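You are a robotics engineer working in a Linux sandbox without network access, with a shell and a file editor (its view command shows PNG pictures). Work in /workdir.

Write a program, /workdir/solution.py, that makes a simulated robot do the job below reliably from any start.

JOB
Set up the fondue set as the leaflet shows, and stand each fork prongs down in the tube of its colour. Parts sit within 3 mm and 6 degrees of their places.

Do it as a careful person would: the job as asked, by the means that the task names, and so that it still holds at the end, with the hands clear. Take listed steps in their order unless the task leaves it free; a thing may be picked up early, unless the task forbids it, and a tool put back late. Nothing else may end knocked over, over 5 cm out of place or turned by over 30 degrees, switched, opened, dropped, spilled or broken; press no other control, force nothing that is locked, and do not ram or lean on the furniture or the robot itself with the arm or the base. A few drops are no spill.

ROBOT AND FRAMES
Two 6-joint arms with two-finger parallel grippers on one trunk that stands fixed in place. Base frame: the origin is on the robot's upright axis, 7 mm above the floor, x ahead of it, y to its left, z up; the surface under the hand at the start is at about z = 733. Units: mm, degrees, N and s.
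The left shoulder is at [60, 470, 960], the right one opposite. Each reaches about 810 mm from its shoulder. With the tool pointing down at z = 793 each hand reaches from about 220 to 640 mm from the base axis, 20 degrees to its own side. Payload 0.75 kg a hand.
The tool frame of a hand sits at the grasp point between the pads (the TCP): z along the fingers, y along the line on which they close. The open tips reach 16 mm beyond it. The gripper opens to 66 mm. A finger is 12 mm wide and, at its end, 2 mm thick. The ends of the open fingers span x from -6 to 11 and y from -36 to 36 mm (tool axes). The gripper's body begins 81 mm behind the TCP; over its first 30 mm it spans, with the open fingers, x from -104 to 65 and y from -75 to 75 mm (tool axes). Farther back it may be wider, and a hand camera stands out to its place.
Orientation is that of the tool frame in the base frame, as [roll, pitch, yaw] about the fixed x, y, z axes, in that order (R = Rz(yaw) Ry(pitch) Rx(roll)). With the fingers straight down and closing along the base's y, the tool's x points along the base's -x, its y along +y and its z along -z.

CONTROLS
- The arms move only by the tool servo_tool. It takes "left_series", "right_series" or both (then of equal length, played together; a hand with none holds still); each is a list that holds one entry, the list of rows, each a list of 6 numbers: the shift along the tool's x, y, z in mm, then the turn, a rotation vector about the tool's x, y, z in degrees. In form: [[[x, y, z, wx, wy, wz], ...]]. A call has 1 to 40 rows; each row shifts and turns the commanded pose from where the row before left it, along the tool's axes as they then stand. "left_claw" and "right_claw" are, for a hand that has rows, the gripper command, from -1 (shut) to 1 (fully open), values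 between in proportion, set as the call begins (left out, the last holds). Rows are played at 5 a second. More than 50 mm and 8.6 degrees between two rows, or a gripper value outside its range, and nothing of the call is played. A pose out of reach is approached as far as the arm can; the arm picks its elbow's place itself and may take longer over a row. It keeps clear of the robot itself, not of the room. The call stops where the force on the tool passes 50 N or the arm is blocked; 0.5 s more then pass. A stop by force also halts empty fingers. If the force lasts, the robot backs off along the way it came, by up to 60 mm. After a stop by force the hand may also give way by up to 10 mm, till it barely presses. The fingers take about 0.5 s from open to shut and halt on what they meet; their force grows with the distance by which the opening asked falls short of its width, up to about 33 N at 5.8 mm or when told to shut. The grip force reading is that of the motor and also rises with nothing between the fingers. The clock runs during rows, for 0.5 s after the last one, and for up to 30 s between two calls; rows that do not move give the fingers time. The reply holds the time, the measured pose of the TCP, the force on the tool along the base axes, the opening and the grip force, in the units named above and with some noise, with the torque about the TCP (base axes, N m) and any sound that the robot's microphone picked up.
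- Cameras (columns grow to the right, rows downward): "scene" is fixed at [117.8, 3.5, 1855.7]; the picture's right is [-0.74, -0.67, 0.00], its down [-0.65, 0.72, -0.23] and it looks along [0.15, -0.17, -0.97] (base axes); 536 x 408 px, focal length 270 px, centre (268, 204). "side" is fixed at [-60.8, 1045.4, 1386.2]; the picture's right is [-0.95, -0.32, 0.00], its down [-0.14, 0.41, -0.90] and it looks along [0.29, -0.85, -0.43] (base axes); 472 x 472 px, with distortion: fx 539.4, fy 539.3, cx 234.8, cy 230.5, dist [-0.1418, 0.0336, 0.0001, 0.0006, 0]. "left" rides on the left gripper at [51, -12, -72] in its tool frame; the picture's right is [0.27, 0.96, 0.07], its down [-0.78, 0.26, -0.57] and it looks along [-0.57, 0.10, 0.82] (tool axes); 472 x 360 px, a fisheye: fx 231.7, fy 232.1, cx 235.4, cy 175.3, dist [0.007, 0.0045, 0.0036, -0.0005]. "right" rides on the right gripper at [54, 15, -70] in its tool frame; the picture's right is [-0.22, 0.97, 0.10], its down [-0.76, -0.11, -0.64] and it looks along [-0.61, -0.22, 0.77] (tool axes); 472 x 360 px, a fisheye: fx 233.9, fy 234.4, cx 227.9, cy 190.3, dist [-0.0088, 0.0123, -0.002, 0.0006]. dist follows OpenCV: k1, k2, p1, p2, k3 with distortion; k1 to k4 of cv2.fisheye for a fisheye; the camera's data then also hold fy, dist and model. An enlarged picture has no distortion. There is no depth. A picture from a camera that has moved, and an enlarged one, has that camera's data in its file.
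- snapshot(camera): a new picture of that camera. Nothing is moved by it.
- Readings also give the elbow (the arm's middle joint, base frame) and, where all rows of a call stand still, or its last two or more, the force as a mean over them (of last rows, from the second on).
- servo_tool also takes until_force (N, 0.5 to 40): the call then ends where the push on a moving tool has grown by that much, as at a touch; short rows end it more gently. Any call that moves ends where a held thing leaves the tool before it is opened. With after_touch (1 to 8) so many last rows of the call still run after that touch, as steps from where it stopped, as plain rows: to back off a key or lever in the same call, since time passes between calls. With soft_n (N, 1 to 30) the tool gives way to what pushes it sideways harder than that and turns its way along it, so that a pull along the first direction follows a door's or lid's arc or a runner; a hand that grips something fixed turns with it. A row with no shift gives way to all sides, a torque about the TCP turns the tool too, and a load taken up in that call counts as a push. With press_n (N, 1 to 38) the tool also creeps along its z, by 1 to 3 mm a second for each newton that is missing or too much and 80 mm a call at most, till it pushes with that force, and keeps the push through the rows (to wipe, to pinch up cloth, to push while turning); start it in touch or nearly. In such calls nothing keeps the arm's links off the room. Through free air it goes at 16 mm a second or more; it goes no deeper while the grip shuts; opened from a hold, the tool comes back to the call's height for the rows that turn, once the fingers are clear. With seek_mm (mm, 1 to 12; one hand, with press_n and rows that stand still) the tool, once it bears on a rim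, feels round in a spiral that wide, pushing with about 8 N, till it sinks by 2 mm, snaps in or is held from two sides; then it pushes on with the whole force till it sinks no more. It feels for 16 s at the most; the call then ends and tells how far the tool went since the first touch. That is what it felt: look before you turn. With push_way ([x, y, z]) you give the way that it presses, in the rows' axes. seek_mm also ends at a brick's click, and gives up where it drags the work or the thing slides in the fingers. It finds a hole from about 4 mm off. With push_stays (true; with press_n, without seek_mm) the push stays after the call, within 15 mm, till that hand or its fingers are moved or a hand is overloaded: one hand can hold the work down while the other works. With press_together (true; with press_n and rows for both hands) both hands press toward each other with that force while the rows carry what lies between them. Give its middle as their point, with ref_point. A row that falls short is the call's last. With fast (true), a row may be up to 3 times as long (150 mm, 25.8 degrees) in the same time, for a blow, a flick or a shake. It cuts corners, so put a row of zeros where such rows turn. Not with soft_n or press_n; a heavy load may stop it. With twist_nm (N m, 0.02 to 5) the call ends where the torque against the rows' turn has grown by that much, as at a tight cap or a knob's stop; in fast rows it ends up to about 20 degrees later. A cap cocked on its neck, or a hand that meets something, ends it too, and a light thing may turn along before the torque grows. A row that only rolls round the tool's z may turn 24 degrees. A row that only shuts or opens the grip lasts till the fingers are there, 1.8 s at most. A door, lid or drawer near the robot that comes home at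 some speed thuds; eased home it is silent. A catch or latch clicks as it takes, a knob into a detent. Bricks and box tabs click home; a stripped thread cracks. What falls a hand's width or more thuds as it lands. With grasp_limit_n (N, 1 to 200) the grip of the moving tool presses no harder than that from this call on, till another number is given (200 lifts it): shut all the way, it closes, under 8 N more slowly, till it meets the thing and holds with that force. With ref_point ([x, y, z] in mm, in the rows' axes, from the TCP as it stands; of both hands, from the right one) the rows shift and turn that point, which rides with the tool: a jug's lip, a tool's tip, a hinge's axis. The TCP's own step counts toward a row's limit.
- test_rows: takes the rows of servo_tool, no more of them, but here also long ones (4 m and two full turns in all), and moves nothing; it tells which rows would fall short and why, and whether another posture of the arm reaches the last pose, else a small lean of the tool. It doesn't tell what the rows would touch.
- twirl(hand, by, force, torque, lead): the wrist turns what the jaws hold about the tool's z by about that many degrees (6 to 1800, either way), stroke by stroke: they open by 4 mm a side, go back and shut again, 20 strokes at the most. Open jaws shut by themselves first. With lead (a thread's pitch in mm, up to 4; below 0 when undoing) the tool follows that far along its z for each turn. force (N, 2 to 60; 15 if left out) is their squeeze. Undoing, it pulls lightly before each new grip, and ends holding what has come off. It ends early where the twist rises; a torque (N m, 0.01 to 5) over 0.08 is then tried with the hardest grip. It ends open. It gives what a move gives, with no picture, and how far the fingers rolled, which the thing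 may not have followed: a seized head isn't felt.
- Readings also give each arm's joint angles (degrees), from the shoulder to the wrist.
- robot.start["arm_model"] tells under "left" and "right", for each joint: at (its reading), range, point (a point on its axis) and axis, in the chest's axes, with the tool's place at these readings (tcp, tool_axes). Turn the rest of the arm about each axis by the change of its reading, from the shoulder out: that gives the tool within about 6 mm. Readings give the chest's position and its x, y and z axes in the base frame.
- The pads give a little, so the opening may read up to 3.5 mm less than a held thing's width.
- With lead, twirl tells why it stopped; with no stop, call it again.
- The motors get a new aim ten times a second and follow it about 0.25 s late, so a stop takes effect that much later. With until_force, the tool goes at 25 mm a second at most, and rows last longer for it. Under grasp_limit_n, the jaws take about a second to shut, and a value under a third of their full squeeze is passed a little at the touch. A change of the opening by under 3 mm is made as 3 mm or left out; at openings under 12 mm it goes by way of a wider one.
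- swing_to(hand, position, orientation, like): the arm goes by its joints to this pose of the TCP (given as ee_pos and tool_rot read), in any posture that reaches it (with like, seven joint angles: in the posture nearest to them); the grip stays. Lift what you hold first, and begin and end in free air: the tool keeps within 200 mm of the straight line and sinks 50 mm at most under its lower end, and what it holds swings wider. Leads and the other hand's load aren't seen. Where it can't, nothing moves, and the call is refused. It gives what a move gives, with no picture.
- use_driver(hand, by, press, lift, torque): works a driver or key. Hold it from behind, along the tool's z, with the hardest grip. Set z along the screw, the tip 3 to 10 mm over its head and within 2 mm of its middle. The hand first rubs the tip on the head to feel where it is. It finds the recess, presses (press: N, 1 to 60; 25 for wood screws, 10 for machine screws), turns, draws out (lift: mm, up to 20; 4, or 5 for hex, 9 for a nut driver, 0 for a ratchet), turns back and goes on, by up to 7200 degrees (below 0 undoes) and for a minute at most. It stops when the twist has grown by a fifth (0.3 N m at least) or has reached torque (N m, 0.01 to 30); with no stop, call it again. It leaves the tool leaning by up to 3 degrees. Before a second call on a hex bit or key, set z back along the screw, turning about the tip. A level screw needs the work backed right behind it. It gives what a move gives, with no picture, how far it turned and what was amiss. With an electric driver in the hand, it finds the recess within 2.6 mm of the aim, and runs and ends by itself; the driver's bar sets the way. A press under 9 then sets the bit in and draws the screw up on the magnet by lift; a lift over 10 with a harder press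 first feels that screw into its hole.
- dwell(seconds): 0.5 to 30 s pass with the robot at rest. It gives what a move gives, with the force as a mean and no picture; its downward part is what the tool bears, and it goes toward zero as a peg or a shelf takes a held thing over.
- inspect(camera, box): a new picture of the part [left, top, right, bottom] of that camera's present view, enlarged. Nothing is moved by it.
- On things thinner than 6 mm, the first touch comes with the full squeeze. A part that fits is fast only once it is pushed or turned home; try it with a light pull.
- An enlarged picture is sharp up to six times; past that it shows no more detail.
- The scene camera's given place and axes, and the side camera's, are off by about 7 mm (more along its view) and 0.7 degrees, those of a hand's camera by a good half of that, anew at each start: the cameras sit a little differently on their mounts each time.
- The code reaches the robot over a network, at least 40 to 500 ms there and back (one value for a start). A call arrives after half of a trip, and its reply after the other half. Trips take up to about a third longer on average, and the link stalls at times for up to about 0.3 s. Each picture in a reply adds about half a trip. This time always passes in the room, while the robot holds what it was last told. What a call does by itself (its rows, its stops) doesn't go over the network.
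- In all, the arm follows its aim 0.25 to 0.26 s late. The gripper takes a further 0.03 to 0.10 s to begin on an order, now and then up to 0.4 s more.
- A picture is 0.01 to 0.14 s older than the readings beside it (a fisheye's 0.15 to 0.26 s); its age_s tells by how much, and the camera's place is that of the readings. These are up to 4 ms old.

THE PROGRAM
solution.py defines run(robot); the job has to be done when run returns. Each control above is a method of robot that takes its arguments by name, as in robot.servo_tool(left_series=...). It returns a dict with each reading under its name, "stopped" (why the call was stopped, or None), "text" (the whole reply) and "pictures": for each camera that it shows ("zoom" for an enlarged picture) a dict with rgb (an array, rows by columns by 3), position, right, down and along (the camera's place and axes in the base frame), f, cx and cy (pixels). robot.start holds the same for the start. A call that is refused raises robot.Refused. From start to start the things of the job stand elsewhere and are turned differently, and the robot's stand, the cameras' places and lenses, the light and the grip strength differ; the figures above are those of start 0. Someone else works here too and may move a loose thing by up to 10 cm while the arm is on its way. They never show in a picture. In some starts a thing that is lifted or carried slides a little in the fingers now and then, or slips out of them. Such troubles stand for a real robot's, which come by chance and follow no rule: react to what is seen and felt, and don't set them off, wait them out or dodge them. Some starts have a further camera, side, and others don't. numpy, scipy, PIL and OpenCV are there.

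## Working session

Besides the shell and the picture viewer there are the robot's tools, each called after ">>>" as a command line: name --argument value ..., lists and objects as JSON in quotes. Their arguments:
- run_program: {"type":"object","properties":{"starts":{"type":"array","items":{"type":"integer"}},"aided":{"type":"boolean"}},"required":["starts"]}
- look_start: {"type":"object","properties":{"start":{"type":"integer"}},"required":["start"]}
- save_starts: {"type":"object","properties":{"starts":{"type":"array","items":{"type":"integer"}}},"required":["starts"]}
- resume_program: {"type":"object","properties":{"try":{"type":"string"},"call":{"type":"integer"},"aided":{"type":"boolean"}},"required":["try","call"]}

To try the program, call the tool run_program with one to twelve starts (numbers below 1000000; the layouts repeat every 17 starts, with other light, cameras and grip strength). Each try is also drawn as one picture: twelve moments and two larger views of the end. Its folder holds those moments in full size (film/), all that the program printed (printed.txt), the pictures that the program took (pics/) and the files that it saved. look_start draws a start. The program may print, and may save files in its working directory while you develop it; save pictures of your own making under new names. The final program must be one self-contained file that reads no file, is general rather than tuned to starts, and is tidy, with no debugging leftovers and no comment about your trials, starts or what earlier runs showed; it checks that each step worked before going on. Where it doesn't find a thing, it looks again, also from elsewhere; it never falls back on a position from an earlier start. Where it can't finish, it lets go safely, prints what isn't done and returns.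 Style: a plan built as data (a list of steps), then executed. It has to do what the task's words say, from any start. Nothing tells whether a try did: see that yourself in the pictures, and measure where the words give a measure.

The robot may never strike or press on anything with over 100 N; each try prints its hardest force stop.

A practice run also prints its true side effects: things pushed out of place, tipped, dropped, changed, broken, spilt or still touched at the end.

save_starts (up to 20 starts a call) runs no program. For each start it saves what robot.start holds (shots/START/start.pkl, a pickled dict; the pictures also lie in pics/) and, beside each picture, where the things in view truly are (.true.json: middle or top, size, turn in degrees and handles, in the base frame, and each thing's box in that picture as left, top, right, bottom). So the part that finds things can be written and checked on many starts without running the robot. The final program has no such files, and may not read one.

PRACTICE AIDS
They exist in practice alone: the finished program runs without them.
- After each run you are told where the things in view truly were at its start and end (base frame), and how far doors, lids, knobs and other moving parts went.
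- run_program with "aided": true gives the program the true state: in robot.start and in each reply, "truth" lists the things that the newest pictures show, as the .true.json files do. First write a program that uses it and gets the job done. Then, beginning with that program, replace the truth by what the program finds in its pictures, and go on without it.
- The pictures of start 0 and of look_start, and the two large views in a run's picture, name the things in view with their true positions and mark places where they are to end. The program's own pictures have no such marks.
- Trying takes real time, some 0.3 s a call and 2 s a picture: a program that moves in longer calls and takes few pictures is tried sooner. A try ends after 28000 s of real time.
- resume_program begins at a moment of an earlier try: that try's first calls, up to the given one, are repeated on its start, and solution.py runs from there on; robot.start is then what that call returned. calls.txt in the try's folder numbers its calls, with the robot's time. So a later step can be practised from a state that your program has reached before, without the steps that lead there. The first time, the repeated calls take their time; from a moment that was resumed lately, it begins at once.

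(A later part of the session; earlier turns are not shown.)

```bash
cd /workdir && cat src/g_arm.py src/e_belief.py
```

```text
# ---------------------------------------------------------------------------
# The arms: kinematics, the shape of a hand, and moves that allow for soft joints
# ---------------------------------------------------------------------------

UPPER_ARM, UPPER_BEND, FOREARM, WRIST = 305.8, 11.27, 300.0, 199.7
JOINT_AXES = (2, 1, 1, 2, 1, 2)
JOINT_LIMITS = np.array([[-130, -65, 28, -160, 12, -166], [130, 67, 160, 160, 118, 166]])
JOINT_COMFORT = np.array([[-70, -35, 55, -70, 35, -115], [70, 52, 135, 70, 95, 115]])
TOLERANCES = np.array([0.5, 0.5, 0.8, 0.45, 0.45, 0.45])    # of a fine move, along and round the base axes

# By how many degrees the joints trail their commands.
DROOP = np.array([0, -0.11, 0, 0, 0, 0])
FRICTION = np.array([0.2, 0.54, 0.22, 0.1, 0.15, 0.15])
SAG = np.array([0, 0.145, 0.073, 0.55, 0.3, 0])             # for each N m of the arm's own weight
COMPLIANCE = np.array([0.7, 0.68, 0.5, 2.0, 0.6, 9.2])      # for each N m of a load


def chain(q):
    """The frames of the six joints and of the tool, from the shoulder."""
    links = (turn(2, q[0]), turn(1, q[1] + UPPER_BEND), shift(z=UPPER_ARM) @ turn(1, q[2] - UPPER_BEND),
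             shift(z=FOREARM) @ turn(2, q[3]), turn(1, q[4]), turn(2, q[5]), shift(z=WRIST))
    return np.array(list(itertools.accumulate(links, np.matmul)))


def solve(tools):
    """Joint angles for tool poses given from the shoulder; out of reach, the elbow is straight."""
    wrist = tools[..., :3, 3] - WRIST * tools[..., :3, 2]
    heading, out = np.arctan2(wrist[..., 1], wrist[..., 0]), np.hypot(wrist[..., 0], wrist[..., 1])
    cosine = np.clip(((wrist ** 2).sum(-1) - UPPER_ARM ** 2 - FOREARM ** 2) / (2 * UPPER_ARM * FOREARM), -1, 1)
    elbow = np.arccos(cosine)
    lean = np.arctan2(out, wrist[..., 2]) - np.arctan2(FOREARM * np.sin(elbow), UPPER_ARM + FOREARM * cosine)
    ahead = np.stack([np.cos(heading), np.sin(heading), 0 * heading], -1)
    c, s = np.cos(lean + elbow)[..., None], np.sin(lean + elbow)[..., None]
    m = np.stack([c * ahead - s * UP, np.cross(UP, ahead), s * ahead + c * UP], -2) @ tools[..., :3, :3]
    q = [heading, lean, elbow, np.arctan2(m[..., 1, 2], m[..., 0, 2]), np.arccos(np.clip(m[..., 2, 2], -1, 1)),
         np.arctan2(m[..., 2, 1], -m[..., 2, 0])]
    return np.degrees(np.stack(q, -1)) + [0, -UPPER_BEND, UPPER_BEND, 0, 0, 0]


def strain(q, slack=0.0):
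    """Zero in easy postures, 4 for each joint at its limit, and infinite beyond that and the slack."""
    over = np.maximum((q[..., None, :] - JOINT_COMFORT) / (JOINT_LIMITS - JOINT_COMFORT), 0).max(-2)
    allowed = ((q >= JOINT_LIMITS[0] - slack) & (q <= JOINT_LIMITS[1] + slack)).all(-1)
    return np.where(allowed, 4 * (over ** 2).sum(-1), np.inf)


def burden(q, mass):
    """Zero until the arm stretches so far that its shoulder has hardly the strength to lift it and its load."""
    upper, fore, roll, pitch = np.radians([q[..., 1] + UPPER_BEND, q[..., 1] + q[..., 2], q[..., 3], q[..., 4]])
    elbow = UPPER_ARM * np.sin(upper)
    wrist = elbow + FOREARM * np.sin(fore)
    outward = np.sin(fore) * np.cos(pitch) + np.cos(fore) * np.sin(pitch) * np.cos(roll)
    torque = 0.00981 * (0.96 * elbow + 1.56 * wrist + 90 * outward + mass * (wrist + WRIST * outward + 30))
    return 1.6 * np.maximum(torque - 10.7, 0) ** 4


def torques(frames, point, mass, joints=6):
    """The torques with which the first joints bear a mass at a point."""
    levers = (np.cross(point - frames[:6, :3, 3], UP) * frames[range(6), :3, JOINT_AXES]).sum(1)
    return 0.00981 * mass * levers * (np.arange(6) < joints)


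HAND_BODY = (Wedge((-76, -22, 35, -75, 75), (-101, -22, 35, -75, 75)),
             Wedge((-101, -36, 30, -30, 30), (-150, -32, 30, -30, 30)),
             Wedge((-81, -110, -36, -28, 28), (-140, -110, -36, -28, 28)),
             Wedge((-62, 35, 68, -30, 30), (-105, 35, 72, -30, 30)))
ARM_RADIUS = 45.0
HAND = Shape(*HAND_BODY, Round(HERE, -WRIST - 30, -150, ARM_RADIUS))
LINK = Shape(Round(HERE, -FOREARM - 40, 0, ARM_RADIUS))
MOUNT = Shape(Block((-300, -640, 700), (180, 640, 831)), *[Round(shift(60, y), 831, 1000, 80) for y in (-470, 470)])


def finger_wedges(opening, tip, root, edges=()):
    """The two fingers between a section at their tip and one further back."""
    return [Wedge(*[(z, x0, x1, sign * (opening / 2 + y0), sign * (opening / 2 + y1))
                    for z, x0, x1, y0, y1 in (tip, root)], edges) for sign in (-1, 1)]


def seen_fingers(opening):
    """The fingers' ends as the camera on the same hand sees their edges."""
    return Shape(*finger_wedges(opening, (14.94, -1.24, 8.81, -0.16, 1.48), (-30, -18, 17.5, 4.54, 21.6),
                                ((0, 4), (1, 5), (2, 6), (0, 1))))


@functools.lru_cache(None)
def whole_fingers(opening):
    middle = (-30, -18, 21, 3.5, 21.6)
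    return Shape(*finger_wedges(opening, (FINGER_TIP, -2.7, 8.7, 0, 1.8), middle),
                 *finger_wedges(opening, middle, (-76, -25, 30, 4, 25)))


@functools.lru_cache(None)
def hand_points(opening):
    """Points on a hand, each with the room that it should be given."""
    solids = whole_fingers(opening).solids
    points = np.vstack([solid.surface(7 if solid in solids[:2] else 17) for solid in solids + HAND_BODY])
    return points, np.clip(0.15 * (FINGER_TIP - 8 - points[:, 2]), 0, 6)


class Trouble(Exception):
    """A step didn't go as planned."""


class NoWay(Trouble):
    """An arm can't get somewhere, and hasn't moved."""


class Friction:
    """For each joint, a filter of the middle and the half width of its lag, beyond what the model gives."""

    def __init__(self):
        self.mean, self.covariance = np.zeros((6, 2)), np.tile(np.diag([0.15, 0.1]) ** 2, (6, 1, 1))

    @property
    def plausible(self):
        """Whether the lag is no more than friction and load can explain."""
        return np.abs(self.mean).sum(1).max() < 1.5

    def loosen(self, middle, width):
        self.covariance[:, 0, 0] += np.square(middle)
        self.covariance[:, 1, 1] += np.square(width)

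    def lag(self, slack):
        return self.mean[:, 0] + slack * self.mean[:, 1]

    def spill(self, slack):
        return self.covariance[:, 0] + slack[:, None] * self.covariance[:, 1]

    def variance(self, slack):
        return (self.spill(slack) * np.c_[np.ones(6), slack]).sum(1)

    def learn(self, slack, miss, noise):
        spill = self.spill(slack)
        gain = spill * ((np.abs(slack) > 0.9) / (self.variance(slack) + noise ** 2))[:, None]
        self.mean += gain * miss[:, None]
        self.covariance -= gain[:, :, None] * spill[:, None]


class Arm:
    """One arm. As a frame, it is the tool's pose by the joint readings and their believed offsets."""

    def __init__(self, robot, belief, side):
        self.robot, self.belief, self.side = robot, belief, side
        self.sign = 1 if side == "left" else -1
        self.shoulder = shift(60, 470 * self.sign, 960)
        self.base = Frame(belief, None, self.shoulder, loose((8, 8, 2.5, 0.15, 0.15, 0.15)))
        self.offsets = belief.allot(6)
        belief.fade(self.offsets, np.diag([1.2, 0.5, 0.5, 3, 3, 3.5]) ** 2)
        self.wobble = loose((0.25, 0.25, 0.25, 0.08, 0.08, 0.08))
        self.hand = Frame(belief, self, HERE, self.wobble)
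        self.joints, self.opening, self.claw, self.held, self.mass = np.zeros(6), WIDEST, WIDEST, None, 0.0
        self.note(robot.start)
        self.lens = robot.start["pictures"][side]
        mount = inverse(self.shoulder @ chain(self.joints)[-1]) @ camera_pose(self.lens)
        self.camera = Frame(belief, self.hand, mount, loose((3, 3, 5, 0.5, 0.5, 0.5)))
        self.command, self.slack, self.friction = self.joints.copy(), np.zeros(6), Friction()
        self.parked, self.settled = False, True
        self.haste = 1.0            # the share of its full speed at which it travels
        self.source = None          # the frame in which, and the pose at which, it took up what it holds
        self.ceiling = -np.inf      # the height from which the hand came straight down to where it is

    def note(self, reply):
        """Takes the readings out of a reply."""
        rotation = Rotation.from_euler("xyz", reply[self.side + "_tool_rot"], degrees=True).as_matrix()
        self.note_tool(pose(reply[self.side + "_ee_pos"], rotation))
        self.opening = reply[self.side + "_opening"]

    def note_tool(self, tool):
        joints = solve(inverse(self.shoulder) @ tool)
        self.belief.fade(self.hand.index, self.wobble, math.exp(-norm(joints - self.joints) / 20))
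        self.joints = joints

    def frames(self):
        return self.base.pose @ chain(self.joints + self.belief.mean[self.offsets])

    @property
    def pose(self):
        return self.frames()[-1]

    @property
    def empty(self):
        """Whether the fingers have shut on nothing."""
        return self.opening < 1.2

    @property
    def pace(self):
        """The millimetres that it travels in a row."""
        return 36 * self.haste / (1 + 0.3 * bool(self.held) + 5 * self.mass)

    def slopes(self):
        slopes = self.base.slopes()
        slopes[:, self.offsets] = np.transpose([adjoint(f)[:, 3 + k] for f, k in zip(self.frames(), JOINT_AXES)])
        return slopes

    def joints_for(self, tools):
        """The readings at which the hand truly has these poses."""
        return solve(inverse(self.base.pose) @ tools @ inverse(self.hand.local)) - self.belief.mean[self.offsets]

    def allows(self, path):
        """Which postures are about within the joints' limits, or at least no farther beyond them than it is now."""
        low, high = np.minimum(JOINT_LIMITS[0] - 6, self.joints - 2), np.maximum(JOINT_LIMITS[1] + 6, self.joints + 2)
        return ((path >= low) & (path <= high)).all(-1)

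    def tool_at(self, joints):
        return self.base.pose @ chain(joints + self.belief.mean[self.offsets])[-1] @ self.hand.local

    def links_at(self, tools):
        """Points along the middle of the forearm and the wrist, for these poses of the hand."""
        heading, lean = np.radians(self.joints_for(tools)[..., :2] + [0, UPPER_BEND]).T
        elbows = self.shoulder[:3, 3] + UPPER_ARM * np.c_[np.sin(lean) * np.cos(heading),
                                                          np.sin(lean) * np.sin(heading), np.cos(lean)]
        wrists = tools[:, :3, 3] - WRIST * tools[:, :3, 2]
        return np.concatenate([np.linspace(elbows, wrists, 10, axis=1), (wrists + 35 * tools[:, :3, 2])[:, None]], 1)

    def body(self):
        """The fingers, the hand and the forearm, as shapes with their poses."""
        return [(whole_fingers(round(self.opening)), self.hand.pose), (HAND, self.hand.pose), (LINK, self.frames()[3])]

    def claim(self):
        """The room that the other arm leaves to this one: with a load, it may still go up or down."""
        heights = (-90, -45, 0, 45) if self.held else (0,)
        return [(shape, shift(z=z) @ place) for shape, place in self.body() for z in heights]

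    def fisheye(self, points):
        """The pixels of the hand's camera at which points of the base frame show."""
        seen = apply(inverse(self.camera.pose), points)
        angle = np.arctan2(np.hypot(seen[:, 0], seen[:, 1]), seen[:, 2])
        return unit(seen[:, :2]) * angle[:, None] * self.lens["f"] + [self.lens["cx"], self.lens["cy"]]

    def faces(self, points):
        """Which points, given in the tool's frame, lie in the field of the hand's camera."""
        pixels, size = self.fisheye(apply(self.hand.pose, points)), self.lens["rgb"].shape[1::-1]
        return ((pixels > 50) & (pixels < np.subtract(size, 50))).all(1)

    def lag(self, q, slack):
        """How far the command stands ahead of joints that are pushed forward (slack 1), back (-1) or not at all."""
        frames = chain(q)
        elbow, wrist, tool = frames[2, :3, 3], frames[4, :3, 3], frames[-1]
        own = (torques(frames, elbow / 2, 0.8, 2) + torques(frames, (elbow + wrist) / 2, 1.1, 3)
               + torques(frames, wrist + 90 * tool[:3, 2], 1.0))
        load = torques(frames, apply(tool @ self.held.local, self.held.shape.middle), self.mass) if self.held else 0
        friction = FRICTION + 0.07 * abs(own) + 0.3 * COMPLIANCE * abs(load)
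        return DROOP + SAG * own + COMPLIANCE * load + slack * friction + self.friction.lag(slack)

    def load(self, mass):
        """Tells the arm what it bears from now on."""
        before, self.mass = self.lag(self.joints, self.slack), mass
        change = self.lag(self.joints, self.slack) - before
        self.friction.loosen(0.4 * change, 0.1 * change)

    def swing(self, tool):
        """Goes by the joints to a pose as the readings give it."""
        q = solve(inverse(self.shoulder) @ tool)
        like = np.insert(q * [-self.sign, 1, 1, -self.sign, 1, -self.sign], 2, 0)
        angles = Rotation.from_matrix(tool[:3, :3]).as_euler("xyz", degrees=True)
        reply = self.robot.swing_to(hand=self.side, position=tool[:3, 3].tolist(), orientation=angles.tolist(),
                                    like=like.tolist())
        self.command, self.slack, self.friction, self.settled = q, np.sign(q - self.joints), Friction(), False
        self.note(reply)
        if reply["stopped"]:
            self.command = self.joints
            raise Trouble(f"the {self.side} arm was stopped ({reply['stopped']})")

    def regain(self):
        """Swings to where it is, which makes the command known again after a move that was cut short."""
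        self.friction = Friction()
        self.command = self.joints + self.lag(self.joints, np.zeros(6))
        with contextlib.suppress(Trouble, self.robot.Refused):
            self.swing(self.shoulder @ chain(self.command)[-1])
        self.slack = np.zeros(6)

    def play(self, commands, **options):
        """Sends joint commands as rows; a long step between two of them is split."""
        tools = [chain(self.command)[-1]]
        for before, after in zip([self.command, *commands], commands):
            distance, angle = gap(tools[-1], chain(after)[-1])
            count = int(max(distance / 45, angle / 7.5)) + 1
            tools += [chain(q)[-1] for q in np.linspace(before, after, count + 1)[1:]]
        moves = [inverse(a) @ b for a, b in zip(tools, tools[1:])]
        rows = [np.r_[move[:3, 3], to_rotvec(move)].tolist() for move in moves]
        options[self.side + "_claw"], self.settled = 2 * self.claw / WIDEST - 1, False
        for first in range(0, len(rows), 40):
            reply = self.robot.servo_tool(**{self.side + "_series": [rows[first:first + 40]]}, **options)
            self.note(reply)
            if reply["stopped"] or "out of reach" in reply["text"]:
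                self.haste = 0.7
                self.regain()
                raise Trouble(f"the {self.side} arm was stopped ({reply['stopped'] or 'out of reach'})")
        self.command = commands[-1]
        if self.held and self.empty:
            raise Trouble(f"the {self.held.name} has left the {self.side} hand")

    def follow(self, path, free=True):
        """Moves through joint readings, one for each row. In free air this teaches the friction
        of all joints; near a touch, only that of a shoulder that lifts."""
        slacks = np.clip(np.diff([self.joints, *path], axis=0) / 0.02, -1, 1)
        commands = [q + self.lag(q, slack) for q, slack in zip(path, slacks)]
        if np.abs(slacks[0] - self.slack)[:3].max() > 0.6:
            commands.insert(0, self.joints + self.lag(self.joints, 0.8 * slacks[0]))
        far = 1 - math.exp(-norm(path[-1] - self.joints) / 30)
        self.friction.loosen(0.04 + 0.1 * far, 0.01 + 0.03 * far)
        self.parked = False
        self.play(commands)
        self.slack = slacks[-1]
        telling = self.slack if free else np.minimum(self.slack, 0) * [0, 1, 0, 0, 0, 0]
        self.friction.learn(telling, self.command - self.joints - self.lag(self.joints, self.slack), 0.12 + 0.15 * far)

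    def straight(self, tool, pace=12.0, by_way_of=()):
        """Moves the hand in straight lines to a pose, by about so many millimetres a row."""
        corners, tools = [self.hand.pose, *by_way_of, tool], []
        for start, end in zip(corners, corners[1:]):
            distance, angle = gap(start, end)
            tools += [blend(start, end, share) for share in eased(int(max(distance / pace, angle / 3)) + 1)]
        path = self.joints_for(np.array(tools))
        if not self.allows(path).all():
            raise NoWay(f"the {self.side} arm can't go straight there")
        self.follow(path)

    def creep(self, tool, point, prices, free):
        """A short move that brings a point of the hand to its place. The three large joints never stop
        just where they should, so each one moves only if that is worth its price."""
        wanted, spot = self.joints_for(tool) - self.joints, apply(self.hand.pose, point)
        effects = np.transpose([np.r_[np.radians(np.cross(f[:3, k], spot - f[:3, 3])), f[:3, k]]
                                for f, k in zip(self.frames(), JOINT_AXES)]) / TOLERANCES[:, None]
        options, lifting = [], 25 * (self.mass * burden(self.joints, self.mass) > 1.3)
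        for moving in itertools.product((False, True), repeat=3):
            used, change = np.array([*moving, True, True, True]), np.zeros(6)
            change[used] = np.linalg.lstsq(effects[:, used], effects @ wanted, rcond=None)[0]
            price = np.dot(moving, prices) + lifting * (change[1] < 0)
            options.append((norm(effects @ (change - wanted)) ** 2 + price, moving, change))
        change = min(options, key=lambda option: option[:2])[2]
        self.follow(self.joints + eased(int(gap(self.hand.pose, tool)[0] / 3) + 1)[:, None] * change, free)

    def offset(self, tool, point):
        """How far a point of the hand is from where it would be at this pose."""
        return apply(self.hand.pose, point) - apply(tool, point)

    def hover(self, tool, point, height, tolerance, rounds=8, free=True):
        """Comes to rest at a height over a pose, within the tolerance sideways."""
        for prices in np.outer(1.3 ** np.arange(rounds), (1.8, 1.0, 3.0)):
            off = self.offset(tool, point)
            way = off[2] - height
            if norm(off[:2]) < tolerance and abs(way) < 1.5 and gap(self.hand.pose, tool)[1] < 0.6 + 0.6 * tolerance:
                break
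            short = way if abs(way) < 1.2 else 0.15 * way * (way > 10)
            self.creep(shift(z=height + short) @ tool, point, prices, free)

    def sink(self, tool, point, floor=0.0):
        """Goes down to a height over a pose, or until it bears lightly on something; returns the height."""
        height, stalls, stride = self.offset(tool, point)[2], 0, 4.5
        while height > floor + 0.9 and stalls < 2:
            aim = max(height - stride, floor) - 2.5 * stalls
            self.creep(shift(z=aim) @ tool, point, (9, 0, 18), False)
            before, height = height, self.offset(tool, point)[2]
            if before - height < 0.3 * (before - aim):
                stalls += 1
            else:
                stalls, stride = 0, min(stride + 1.5, 10)
        if stalls:
            self.relax()
        return height

    def relax(self):
        """Stops pushing."""
        self.follow([self.joints], free=False)

    def grip(self, opening, rows=3, **options):
        self.claw = float(np.clip(opening, 0, WIDEST))
        self.play([self.command] * rows, **options)


def eased(count):
    """Shares of a way, one for each row, that begin and end gently."""
    if count < 3:
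        return np.arange(1, count + 1) / count
    speeds = np.minimum(np.minimum(np.arange(count + 2), np.arange(count + 2)[::-1]) + 0.6, 2.6)
    return np.cumsum(speeds) / speeds.sum()


# ---------------------------------------------------------------------------
# What is believed about every pose, and how surely
# ---------------------------------------------------------------------------

class Belief:
    """A Kalman filter over small corrections to all frames."""

    def __init__(self):
        self.mean, self.covariance = np.zeros(0), np.zeros((0, 0))

    def allot(self, count):
        first = len(self.mean)
        self.mean, self.covariance = np.pad(self.mean, (0, count)), np.pad(self.covariance, (0, count))
        return slice(first, first + count)

    def fade(self, index, covariance, keep=0.0):
        """Keeps this share of what is known about these corrections; the rest is drawn anew."""
        self.mean[index] *= keep
        self.covariance[index, :] *= keep
        self.covariance[:, index] *= keep
        self.covariance[index, index] += (1 - keep ** 2) * covariance

    @staticmethod
    def link(frame, other):
        """How the corrections move a frame against another, along the axes of the first."""
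        return adjoint(inverse(frame.pose)) @ (frame.slopes() - other.slopes())

    def doubt(self, frame, other):
        link = self.link(frame, other)
        return link @ self.covariance @ link.T

    def absorb(self, frame, other, at, information, pull=np.zeros(6)):
        """Takes in a measurement which says that the frame has the pose at in the other frame."""
        prior = self.mean.copy()
        for _ in range(3):
            link = self.link(frame, other)
            off = unstep(inverse(other.pose @ at) @ frame.pose) + link @ (prior - self.mean)
            spill = self.covariance @ link.T
            gain = spill @ np.linalg.inv(np.eye(6) + information @ link @ spill)
            self.mean = prior + gain @ (pull - information @ off)
        self.covariance -= gain @ information @ spill.T
        self.covariance = (self.covariance + self.covariance.T) / 2


class Frame:
    """A pose within a parent frame (or the base frame), with its correction in the belief."""

    def __init__(self, belief, parent=None, local=HERE, covariance=np.zeros((6, 6))):
        self.belief, self.index = belief, belief.allot(6)
        self.put(parent, local, covariance)

    def put(self, parent, local, covariance):
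        self.parent, self.nominal = parent, local
        self.belief.fade(self.index, covariance)

    def loosen(self, covariance):
        carry = adjoint(step(self.belief.mean[self.index] / 2))
        self.belief.covariance[self.index, self.index] += carry @ covariance @ carry.T

    @property
    def local(self):
        return self.nominal @ step(self.belief.mean[self.index])

    @property
    def pose(self):
        return self.parent.pose @ self.local if self.parent else self.local

    def slopes(self):
        slopes = self.parent.slopes() if self.parent else np.zeros((6, len(self.belief.mean)))
        slopes[:, self.index] += adjoint(self.pose @ step(-self.belief.mean[self.index] / 2))
        return slopes


class Thing(Frame):
    """A part or an obstacle. It has no parent for as long as its place isn't known."""

    def __init__(self, belief, kind, colour=None):
        super().__init__(belief)
        self.kind, self.colour = kind, colour
        self.name = f"{colour} {kind.name}" if colour else kind.name
        self.seated = False
        self.missed = []        # the places at which it was sought in vain

    def misses_at(self, place):
        return sum(norm(apply(place, self.shape.middle) - spot) < 12 for spot in self.missed)

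    def lose(self):
        self.missed, self.parent, self.seated = [self.middle], None, False

    @property
    def located(self):
        return self.parent.located if isinstance(self.parent, Thing) else self.parent is not None

    @property
    def shape(self):
        return self.kind.shape

    @property
    def middle(self):
        return apply(self.pose, self.shape.middle)
```

```bash
cd /workdir && cat src/d_view.py src/c_parts.py
```

```text
# ---------------------------------------------------------------------------
# Pictures: projecting edges into them and measuring where the edges lie
# ---------------------------------------------------------------------------

def camera_pose(picture):
    axes = np.c_[picture["right"], picture["down"], picture["along"]]
    u, _, v = np.linalg.svd(axes)
    return pose(picture["position"], u @ v)


class Image:
    """A picture without distortion; its axes may be turned against those of its camera."""

    def __init__(self, picture, turned=np.eye(4)):
        self.rgb = np.ascontiguousarray(picture["rgb"])
        self.f = float(picture["f"])
        self.centre = np.array([picture["cx"], picture["cy"]], float) - 0.5
        self.turned = turned
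        self.size = np.array(self.rgb.shape[1::-1])
        self.tones = np.log(self.rgb.astype(np.float32) + 30)
        self.blurred = {}

    def smooth(self, sigma):
        if sigma not in self.blurred:
            self.blurred[sigma] = cv2.GaussianBlur(self.tones, (0, 0), sigma)
        return self.blurred[sigma]

    def maps(self):
        return edge_maps(self.smooth(0.8), 1)

    def pixels(self, points):
        return points[..., :2] / np.maximum(points[..., 2:], 1e-3) * self.f + self.centre

    def contains(self, pixels, border=2):
        return ((pixels >= border) & (pixels <= self.size - 1 - border)).all(-1)

    def colours(self, points):
        pixels = self.pixels(points)
        x, y = np.round(pixels[self.contains(pixels)]).astype(int).T
        return self.tones[y, x]

    def normals(self, points, tangents):
        """Unit normals of the projected edges, and the pixels that a millimetre of edge covers."""
        along = (tangents[:, :2] - points[:, :2] / points[:, 2:] * tangents[:, 2:]) / points[:, 2:] * self.f
        length = np.linalg.norm(along, axis=1)
        return np.c_[-along[:, 1], along[:, 0]] / np.maximum(length, 1e-9)[:, None], length

    def edges_across(self, pixels, normals, reach, blur, keep=4):
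        """The offsets along each normal at which edges lie, and their strengths from 0 to 1."""
        stride = max(0.5, 0.6 * blur)
        offsets = np.arange(-math.ceil(reach / stride) - 2, math.ceil(reach / stride) + 3) * stride
        tangents = np.c_[normals[:, 1], -normals[:, 0]]
        line = pixels[:, None] + offsets[None, :, None] * normals[:, None]
        side = 1.2 * blur * tangents[:, None]
        strips = [cv2.remap(self.smooth(blur), (line + k * side).astype(np.float32), None, cv2.INTER_CUBIC,
                            borderMode=cv2.BORDER_REPLICATE) for k in (-1, 0, 1)]
        across = np.linalg.norm(np.gradient(sum(strips) / 3, stride, axis=1), axis=2)
        along = np.linalg.norm(strips[2] - strips[0], axis=2) / (2.4 * blur)
        before, here, after = across[:, :-2], across[:, 1:-1], across[:, 2:]
        contrast = (np.maximum(here - 1.5 * along[:, 1:-1], 0) * math.hypot(blur, 0.8)) ** 2
        strength = contrast / (contrast + 0.05 ** 2) * (0.7 + 0.3 * contrast / (contrast + 0.2 ** 2))
        strength *= (here > before) & (here >= after) & self.contains(line[:, 1:-1], 1)
        peak = offsets[1:-1] + stride * 0.5 * (before - after) / np.minimum(before - 2 * here + after, -1e-9)
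        best = np.argsort(-strength * np.exp(-0.5 * (offsets[1:-1] / reach) ** 2), axis=1)[:, :keep]
        strength = np.take_along_axis(strength, best, 1)
        return np.where(strength > 0, np.take_along_axis(peak, best, 1), 0), strength


DIRECTIONS = 12     # of edges
SEEN = 0.38         # the share of its edges by which a thing counts as seen


def edge_maps(tones, slack):
    """For each edge direction, how well each pixel serves as such an edge, at half the picture's size."""
    gx, gy = cv2.Scharr(tones, -1, 1, 0, scale=1 / 32), cv2.Scharr(tones, -1, 0, 1, scale=1 / 32)
    xx, yy, xy = (sum(cv2.split(product)) for product in (gx * gx, gy * gy, gx * gy))
    power = np.hypot(xx - yy, 2 * xy)
    angle = 0.5 * np.arctan2(2 * xy, xx - yy)
    ridge = power / (cv2.dilate(power, np.ones((3, 3))) + 1e-9)
    strength = 255 * power / (power + 0.04 ** 2) * ridge
    kernel = cv2.getStructuringElement(cv2.MORPH_ELLIPSE, (2 * slack + 1,) * 2)
    maps = []
    for k in range(DIRECTIONS):
        fit = np.cos(angle - np.float32(k * np.pi / DIRECTIONS)) ** 2
        fit *= fit * fit
        single = cv2.dilate((strength * fit * fit).astype(np.uint8), kernel)
        maps.append(cv2.GaussianBlur(single, (0, 0), 1.2)[::2, ::2].astype(np.uint16))
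    return maps


def match_edges(maps, pixels, normals, low, size):
    """The mean edge response of at most 250 points, shifted from low on in steps of two pixels."""
    total = np.zeros(size[::-1], np.uint16)
    bins = np.round(np.arctan2(normals[:, 1], normals[:, 0]) / np.pi * DIRECTIONS).astype(int) % DIRECTIONS
    height, width = maps[0].shape
    for (x, y), k in zip(np.round((pixels + low) / 2).astype(int).tolist(), bins.tolist()):
        x0, y0, x1, y1 = max(x, 0), max(y, 0), min(x + size[0], width), min(y + size[1], height)
        if x0 < x1 and y0 < y1:
            total[y0 - y:y1 - y, x0 - x:x1 - x] += maps[k][y0:y1, x0:x1]
    return total.astype(np.float32) / (255 * max(len(pixels), 1))


def peaks(response, count, radius):
    """The highest cells of a map that lie this far apart, each with its value."""
    found = []
    for _ in range(count):
        row, column = map(int, np.unravel_index(response.argmax(), response.shape))
        found.append(((row, column), float(response[row, column])))
        cv2.circle(response, (column, row), radius, -1.0, -1)
    return found


def some(count, most):
    return np.unique(np.linspace(0, count - 1, min(count, most)).astype(int))


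@dataclass
class Fit:
    """A shape's pose in the axes of a picture, and what the edges tell about a step from there."""
    at: np.ndarray
    score: float = 0.0
    length: float = 0.0
    information: np.ndarray = None
    pull: np.ndarray = None

    @property
    def good(self):
        return self.score > SEEN

    @property
    def hidden(self):
        """Whether too little of the shape would show to tell anything."""
        return self.length < 40


class Sighting:
    """One shape in one picture, behind the shapes that may hide it (each with its pose and a margin)."""

    def __init__(self, image, shape, screens=()):
        self.image, self.shape, self.screens = image, shape, screens

    def scale(self, at):
        """Pixels per millimetre."""
        return self.image.f / max(apply(at, self.shape.middle)[2], 60.0)

    def edges(self, at, pitch=4.0):
        """The visible edge points, their tangents, edge numbers, and the share of pitch that each covers."""
        eye, spacing = inverse(at)[:3, 3], pitch / self.scale(at)
        points, tangents, numbers = self.shape.outline(eye, spacing)
        seen = apply(at, points)
        keep = np.flatnonzero((seen[:, 2] > 15) & self.image.contains(self.image.pixels(seen)))
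        keep = keep[~self.shape.hides(points[keep], eye)]
        for shape, place, margin in self.screens:
            back = inverse(place)
            keep = keep[~shape.hides(apply(back, seen[keep]), back[:3, 3], margin)]
        stretch = self.image.normals(seen[keep], tangents[keep] @ at[:3, :3].T)[1]
        return points[keep], tangents[keep], numbers[keep], np.minimum(1, stretch * spacing / pitch)

    def slopes(self, at, points, tangents):
        """The edge points' pixels and normals, and how a step of the shape moves them along the normals."""
        seen = apply(at, points)
        normals = self.image.normals(seen, tangents @ at[:3, :3].T)[0]
        slope = np.c_[normals, -(normals * seen[:, :2]).sum(1) / seen[:, 2]] * self.image.f / seen[:, 2:] @ at[:3, :3]
        return self.image.pixels(seen), normals, np.c_[slope, np.radians(np.cross(points, slope))]

    def fit(self, expected, covariance, tries=5):
        """The best fit among the poses that the covariance allows."""
        points, tangents, _, cover = self.edges(expected, 8.0)
        if cover.sum() < 5:
            return Fit(expected)
        slopes = self.slopes(expected, points, tangents)[2]
        doubt = float(np.sqrt(np.percentile(((slopes @ covariance) * slopes).sum(1), 98)))
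        if doubt < 2.5:
            return self.settle(expected, expected, covariance, doubt + 0.7)
        starts = self.guesses(expected, covariance, points[cover > 0.4], tangents[cover > 0.4],
                              tries if doubt < 25 else 2 * tries)
        fits = [self.settle(start, expected, covariance, 3.5) for start in starts]
        surprise = [self.surprise(fit, expected, covariance) for fit in fits]
        return max(zip(fits, surprise), key=lambda pair: pair[0].score - 0.003 * pair[1])[0]

    @staticmethod
    def surprise(fit, expected, covariance):
        off = unstep(inverse(expected) @ fit.at)
        return float(off @ np.linalg.solve(covariance + 0.1 ** 2 * np.eye(6), off))

    def guesses(self, expected, covariance, points, tangents, keep):
        """Poses drawn from the covariance, each slid over the picture to where its edges match best."""
        if len(points) < 5:
            return [expected]
        chosen = some(len(points), 160)
        points, tangents, image = points[chosen], tangents[chosen], self.image
        middle = points[np.argmin(np.linalg.norm(points - points.mean(0), axis=1))]
        seen = apply(expected, middle)
        across = np.c_[np.eye(2), -seen[:2] / seen[2]] * image.f / seen[2] @ expected[:3, :3]
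        moves = np.c_[across, np.radians(np.cross(middle, across))]
        spot = moves @ covariance @ moves.T + 2.0 * np.eye(2)
        gain = covariance @ moves.T @ np.linalg.inv(spot)
        values, vectors = np.linalg.eigh(covariance - gain @ moves @ covariance)
        root = vectors * np.sqrt(np.maximum(values, 0))
        bend = np.sqrt(np.percentile(((self.slopes(expected, points, tangents)[2] @ root) ** 2).sum(1), 90))
        draws = np.random.default_rng(0).normal(size=(int(np.clip(2 * bend ** 2, 1, 150)), 6))
        draws[0] = 0
        reach = 2 * np.ceil(np.clip(1.7 * np.sqrt(np.diag(spot)), 2, 90)).astype(int)
        shifts = np.stack(np.meshgrid(*(np.arange(-r, r + 1, 2) for r in reach)), -1)
        penalty = 0.004 * ((shifts @ np.linalg.inv(spot)) * shifts).sum(-1)
        found = []
        for draw in draws:
            at = expected @ step(root @ draw)
            pixels, normals, _ = self.slopes(at, points, tangents)
            response = match_edges(image.maps, pixels, normals, -reach, tuple(reach + 1)) - penalty
            for peak, value in peaks(response, 4, 3):
                found.append((value - 0.002 * draw @ draw, at, image.pixels(apply(at, middle)) + shifts[peak]))
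        starts, traces = [], []
        for _, at, aim in sorted(found, key=lambda entry: -entry[0])[:4 * keep]:
            for _ in range(3):
                at = at @ step(gain @ (aim - image.pixels(apply(at, middle))))
            pixels, normals, _ = self.slopes(at, points, tangents)
            if all(np.percentile(np.abs(((pixels - other) * normals).sum(1)), 80) > 2.5 for other in traces):
                starts.append(at)
                traces.append(pixels)
        return starts[:keep]

    def settle(self, at, expected, covariance, slack):
        """Draws the shape onto the edges near it, with a tolerance in pixels that shrinks by rounds."""
        finest = max(0.9, 0.25 * self.scale(at))
        rounds = [s for s in slack * 0.65 ** np.arange(6) if s > 1.1 * finest] + [finest] * 2
        for sigma in rounds:
            points, tangents, numbers, cover = self.edges(at)
            if cover.sum() < 8:
                return Fit(at)
            pixels, normals, slopes = self.slopes(at, points, tangents)
            offsets, strength = self.image.edges_across(pixels, normals, 2.5 * sigma + 1, 0.8)
            back, move = unstep(inverse(at) @ expected), np.zeros(6)
            for _ in range(4):
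                near = strength * np.exp(-0.5 * ((offsets - (slopes @ move)[:, None]) / sigma) ** 2)
                shares = near / (near.sum(1, keepdims=True) + 0.15) * cover[:, None]
                # The points of one edge share its errors, so a long edge counts for less than their sum.
                crowd = np.bincount(numbers, shares.sum(1))[numbers]
                weights = shares / ((0.6 * sigma) ** 2 + crowd * (0.25 * finest) ** 2)[:, None]
                information = slopes.T @ (slopes * weights.sum(1)[:, None])
                pull = slopes.T @ (weights * offsets).sum(1)
                move = back + covariance @ np.linalg.solve(np.eye(6) + information @ covariance,
                                                           pull - information @ back)
            at = at @ step(move)
        score = float(near.max(1) @ cover / cover.sum()) / self.shape.clarity
        return Fit(at, score, 4.0 * cover.sum() / self.scale(at), information, pull - information @ move)


# ---------------------------------------------------------------------------
# The parts of the set: their shapes, and the ways to grip them
# ---------------------------------------------------------------------------

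HERE = np.eye(4)
FINGER_TIP, FINGER_MIDDLE, FINGER_HALF = 16.0, 3.0, 5.7
TIPS = np.array([FINGER_MIDDLE, 0, FINGER_TIP])
WIDEST = 66.0
RISKY = 20.0        # the cost of lifting a thing that may well slip


@dataclass
class Grasp:
    """The tool's pose in the part's frame, the width gripped, and the opening that passes over it."""
    at: np.ndarray
    width: float
    opening: float
    cost: float
    firm: bool = True


def pinches(point, closing, down, width, opening, depth, leans, cost=0.0):
    """Grasps of a point that lean from the direction down, with the finger tips so deep beyond it."""
    found = []
    for y, lean in itertools.product((unit(closing), -unit(closing)), leans):
        slant = math.radians(min(abs(lean), 35))
        inset = (depth - FINGER_HALF * math.sin(slant)) / math.cos(slant)
        frame = pose(point, np.c_[np.cross(y, down), y, down])
        at = frame @ turn(1, lean) @ shift(-FINGER_MIDDLE, 0, inset - FINGER_TIP)
        found.append(Grasp(at, width, opening, cost + (lean / 40) ** 2))
    return found


def all_round(grasps, angles):
    return [replace(grasp, at=turn(2, angle) @ grasp.at) for angle in angles for grasp in grasps]


@dataclass
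class Kind:
    name: str
    shape: Shape
    rests: tuple = (HERE,)      # the poses in which it lies on a table
    period: float = 360.0       # the turn about its z that leaves it as it was
    mass: float = 0.0
    level: bool = True          # whether it is carried without being tipped
    anchor: tuple = (0, 0, 0)   # the point by which it is searched for
    slender: bool = False       # whether it is guided by a look at its foot, and may end turned any way
    has_handle: bool = False    # whether it is round but for a handle
    thin: bool = False          # whether it is hard to grip where it lies flat
    variants: tuple = ()        # other shapes that it may show in the same pose
    grasps: list = field(default_factory=list)

    def __post_init__(self):
        self.points = self.shape.surface(5.0)
        self.sole = 0.85 * self.points[self.points[:, 2] < 1.5]
        self.grips = np.array([grasp.at for grasp in self.grasps])
        pitch = self.period if self.period and not self.slender else 15
        self.turns = np.array([turn(2, angle) for angle in np.arange(0, 360, pitch)])


def burner_handle(z):
    return (Block((-2.8, -50.3, z - 1.5), (2.8, -34, z + 1.5), fillet=0.01),
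            Block((-5.7, -88, z - 5.1), (5.7, -50.3, z + 5.1), fillet=2))


def fork_shape(angle):
    """A fork whose prongs are turned by this angle against the faces of its handle."""
    long, at = ((0, 4), (1, 5), (2, 6), (3, 7)), turn(2, angle)
    return Shape(Block((-6, -6, 180), (6, 6, 205), fillet=2), Block((-6, -6, 125), (6, 6, 180), fillet=2),
                 Round(HERE, 38.5, 125, 2, edges="flank bottom"),
                 Wedge((26, -4.1, 4.1, -0.9, 0.9), (38.5, -2.2, 2.2, -0.9, 0.9), long, at),
                 Wedge((23.5, -1.4, 1.4, -0.9, 0.9), (26, -1.4, 1.4, -0.9, 0.9), ((0, 1), (2, 3)), at),
                 *[Wedge((0, 3.3, 3.7, -0.9, 0.9), (26, 1.25, 4.1, -0.9, 0.9), (*long, (1, 2)), at @ turn(2, half))
                   for half in (0, 180)], clarity=0.82)


def ring_pinches():
    """Grasps across the ring's band. Firm ones reach below it. Where it lies flat, only the fingers' tips
    can bite, with one corner if they lean, and that corner is brought onto the x axis."""
    firm, weak = (pinches((64, 0, 2.5), X_AXIS, -UP, 28, 42, depth, FAR_LEANS) for depth in (8, 3.9))
    return firm + [replace(g, at=turn(2, np.clip(12 * g.at[1, 2], -4, 4)) @ g.at, cost=RISKY + 10 * g.cost, firm=False)
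                   for g in weak]


X_AXIS, Y_AXIS = np.eye(3)[:2]
LEANS = (-40, -30, -20, -10, 0, 10, 20, 30, 40)
FAR_LEANS = (-56, -47, -38, -27, -14, 0, 14, 27, 38, 47, 56)
SLAB_CORNER, BLOCK_CORNER = (140, 90, 15), (62, 26, 25)
SEAT = shift(-45, 0, 15)
SOCKETS = [SEAT @ polar(66, angle) for angle in (90, 210, 330)]
TUBES = [shift(112, y, 15) for y in (-66, -22, 22, 66)]
BLOCK_HOLES = [shift(x, 0, 5) for x in (-42, 0, 42)]
FLOOR = shift(z=2)      # of the seat, the sockets and the tubes
POT_HANDLE = shift(-70, 0, 49.6) @ turn(1, -84.4)
POT_WALL = turn(1, 3.6)[:3, :3]

SLAB = Kind("slab", Shape(
    Block((-140, -90, 0), SLAB_CORNER),
    Round(SEAT, 0, 6.3, 39, bore=35, edges="bore"), Round(SEAT, 6.3, 8, 39, bore=36.5, edges="top bore"),
    *[Round(at, 0, 23.9, 10, bore=6.3, edges="bore flank") for at in SOCKETS],
    *[Round(at, 23.9, 25, 10, bore=7.5, edges="top bore") for at in SOCKETS],
    *[Round(at, 0, 58, 7.8, bore=4.8, edges="flank") for at in TUBES],
    *[Round(at, 58, 70, 9.2, bore=4.8, edges="bottom flank bore") for at in TUBES],
    *[Round(at, 70, 72, 9.2, bore=7, edges="top bore") for at in TUBES]),
    grasps=[grasp for at, angle in itertools.product(SOCKETS, range(0, 180, 20))
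            for grasp in pinches(apply(at, 15 * UP), turn(2, angle)[:3, 0], -UP, 20, 32, 7, LEANS,
                                 norm(at[:2, 3]) / 20)])

CUP = Kind("burner cup", Shape(
    Round(HERE, 1, 22, 34, bore=31.1), Round(HERE, 0, 4, 33, edges=""), *burner_handle(14.4)),
    mass=0.03, has_handle=True, grasps=pinches((0, -64, 14.4), X_AXIS, -UP, 11.4, 26, 9, LEANS)
    + all_round(pinches((32, 0, 17), X_AXIS, -UP, 4, 18, 6, LEANS, 1.0), range(-30, 211, 30)))

TIN = Kind("fuel tin", Shape(Round(HERE, 0, 28, 29.25), Round(HERE, 27, 28, 27.05, edges="top")),
           period=0, mass=0.03, grasps=pinches((0, 0, 25), Y_AXIS, -UP, 59, WIDEST, 4.5, LEANS))

COVER = Kind("burner cover", Shape(
    Round(HERE, 0, 15, 34, bore=13), *[Round(polar(22, a), 14, 15, 3.35, edges="top") for a in range(0, 360, 45)],
    *burner_handle(9.5)),
    mass=0.02, has_handle=True, grasps=pinches((0, -64, 9.5), X_AXIS, -UP, 11.4, 26, 7.5, LEANS)
    + all_round(pinches((22.8, 0, 13), X_AXIS, -UP, 22, 33, 2.5, LEANS, 2.0), range(-45, 226, 45)))

LEG = Kind("stove leg", Shape(
    Round(HERE, 0, 80, 6), Round(HERE, 80, 87, 3.4, edges="flank"), Round(HERE, 87, 89, 3.4, 1.3, edges="top flank")),
    rests=(HERE, shift(z=6) @ turn(1, 90) @ shift(z=-44)), period=0, mass=0.02, level=False,
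    grasps=pinches((0, 0, 68), Y_AXIS, -UP, 12, 26, 7, (-65, -50, -40, -30, -20, 20, 30, 40, 50, 65))
    + pinches((0, 0, 66), Y_AXIS, -X_AXIS, 12, 26, 4.5, (-45, -35, 35, 45), 2.0))

RING = Kind("iron ring", Shape(
    Round(HERE, 0, 5, 78, bore=50), *[Round(polar(66, a), 4, 5, 4, edges="top") for a in (90, 210, 330)]),
    period=120, mass=0.13, thin=True, grasps=all_round(ring_pinches(), (-15, 15, 45, 75)))

POT = Kind("caquelon", Shape(
    Round(HERE, 0, 7.3, 57, 60.7, edges="bottom flank"),
    Round(HERE, 7.3, 29, 60.7, 71.8, bore=61.5, edges="flank top"),
    Round(HERE, 29, 63.6, 71.8, 74, bore=70.9, edges="top bore flank"),
    Round(POT_HANDLE, 3, 22.3, 5.9, edges="flank"), Round(POT_HANDLE, 22.3, 82.8, 8.9)),
    mass=0.21, has_handle=True,
    grasps=all_round(pinches((71.9, 0, 54), POT_WALL @ X_AXIS, POT_WALL @ -UP, 3, 24, 10, FAR_LEANS),
                     range(-135, 136, 15)))

FORK = Kind("fork", fork_shape(0), rests=(shift(z=6) @ turn(1, -90) @ shift(z=-102.5),), period=90, mass=0.01,
            level=False, anchor=(0, 0, 192.5), slender=True, variants=(fork_shape(90),),
            grasps=pinches((0, 0, 158), Y_AXIS, -X_AXIS, 12, 24, 4.3, range(-40, 41, 8))
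            + pinches((0, 0, 150), Y_AXIS, -X_AXIS, 12, 22, 2, range(-30, 31, 10), 2.0))

BLOCK = Kind("leg block", Shape(Block((-62, -26, 0), BLOCK_CORNER)), period=180)

REST = Kind("wooden rest", Shape(
    Block((-40, -75, 0), (-30, 75, 12)), Block((30, -75, 0), (40, 75, 12)), Block((-30, -7, 0), (30, 7, 5))),
    period=180)

LEAFLET = Kind("leaflet", Shape(Block((-210, 0, -2), (210, 297, 0), turn(0, 62), fillet=0.01),
                                Block((59, 13, 0), (166, 82, 0.1), turn(0, 62), fillet=0.01)))

# The forks' caps and the tubes' collars against grey, as logarithms: red over green, and yellow over blue.
COLOURS = {"red": (0.74, 0.5), "yellow": (0.04, 0.76), "green": (-0.45, 0.12), "blue": (-0.29, -0.52)}
```

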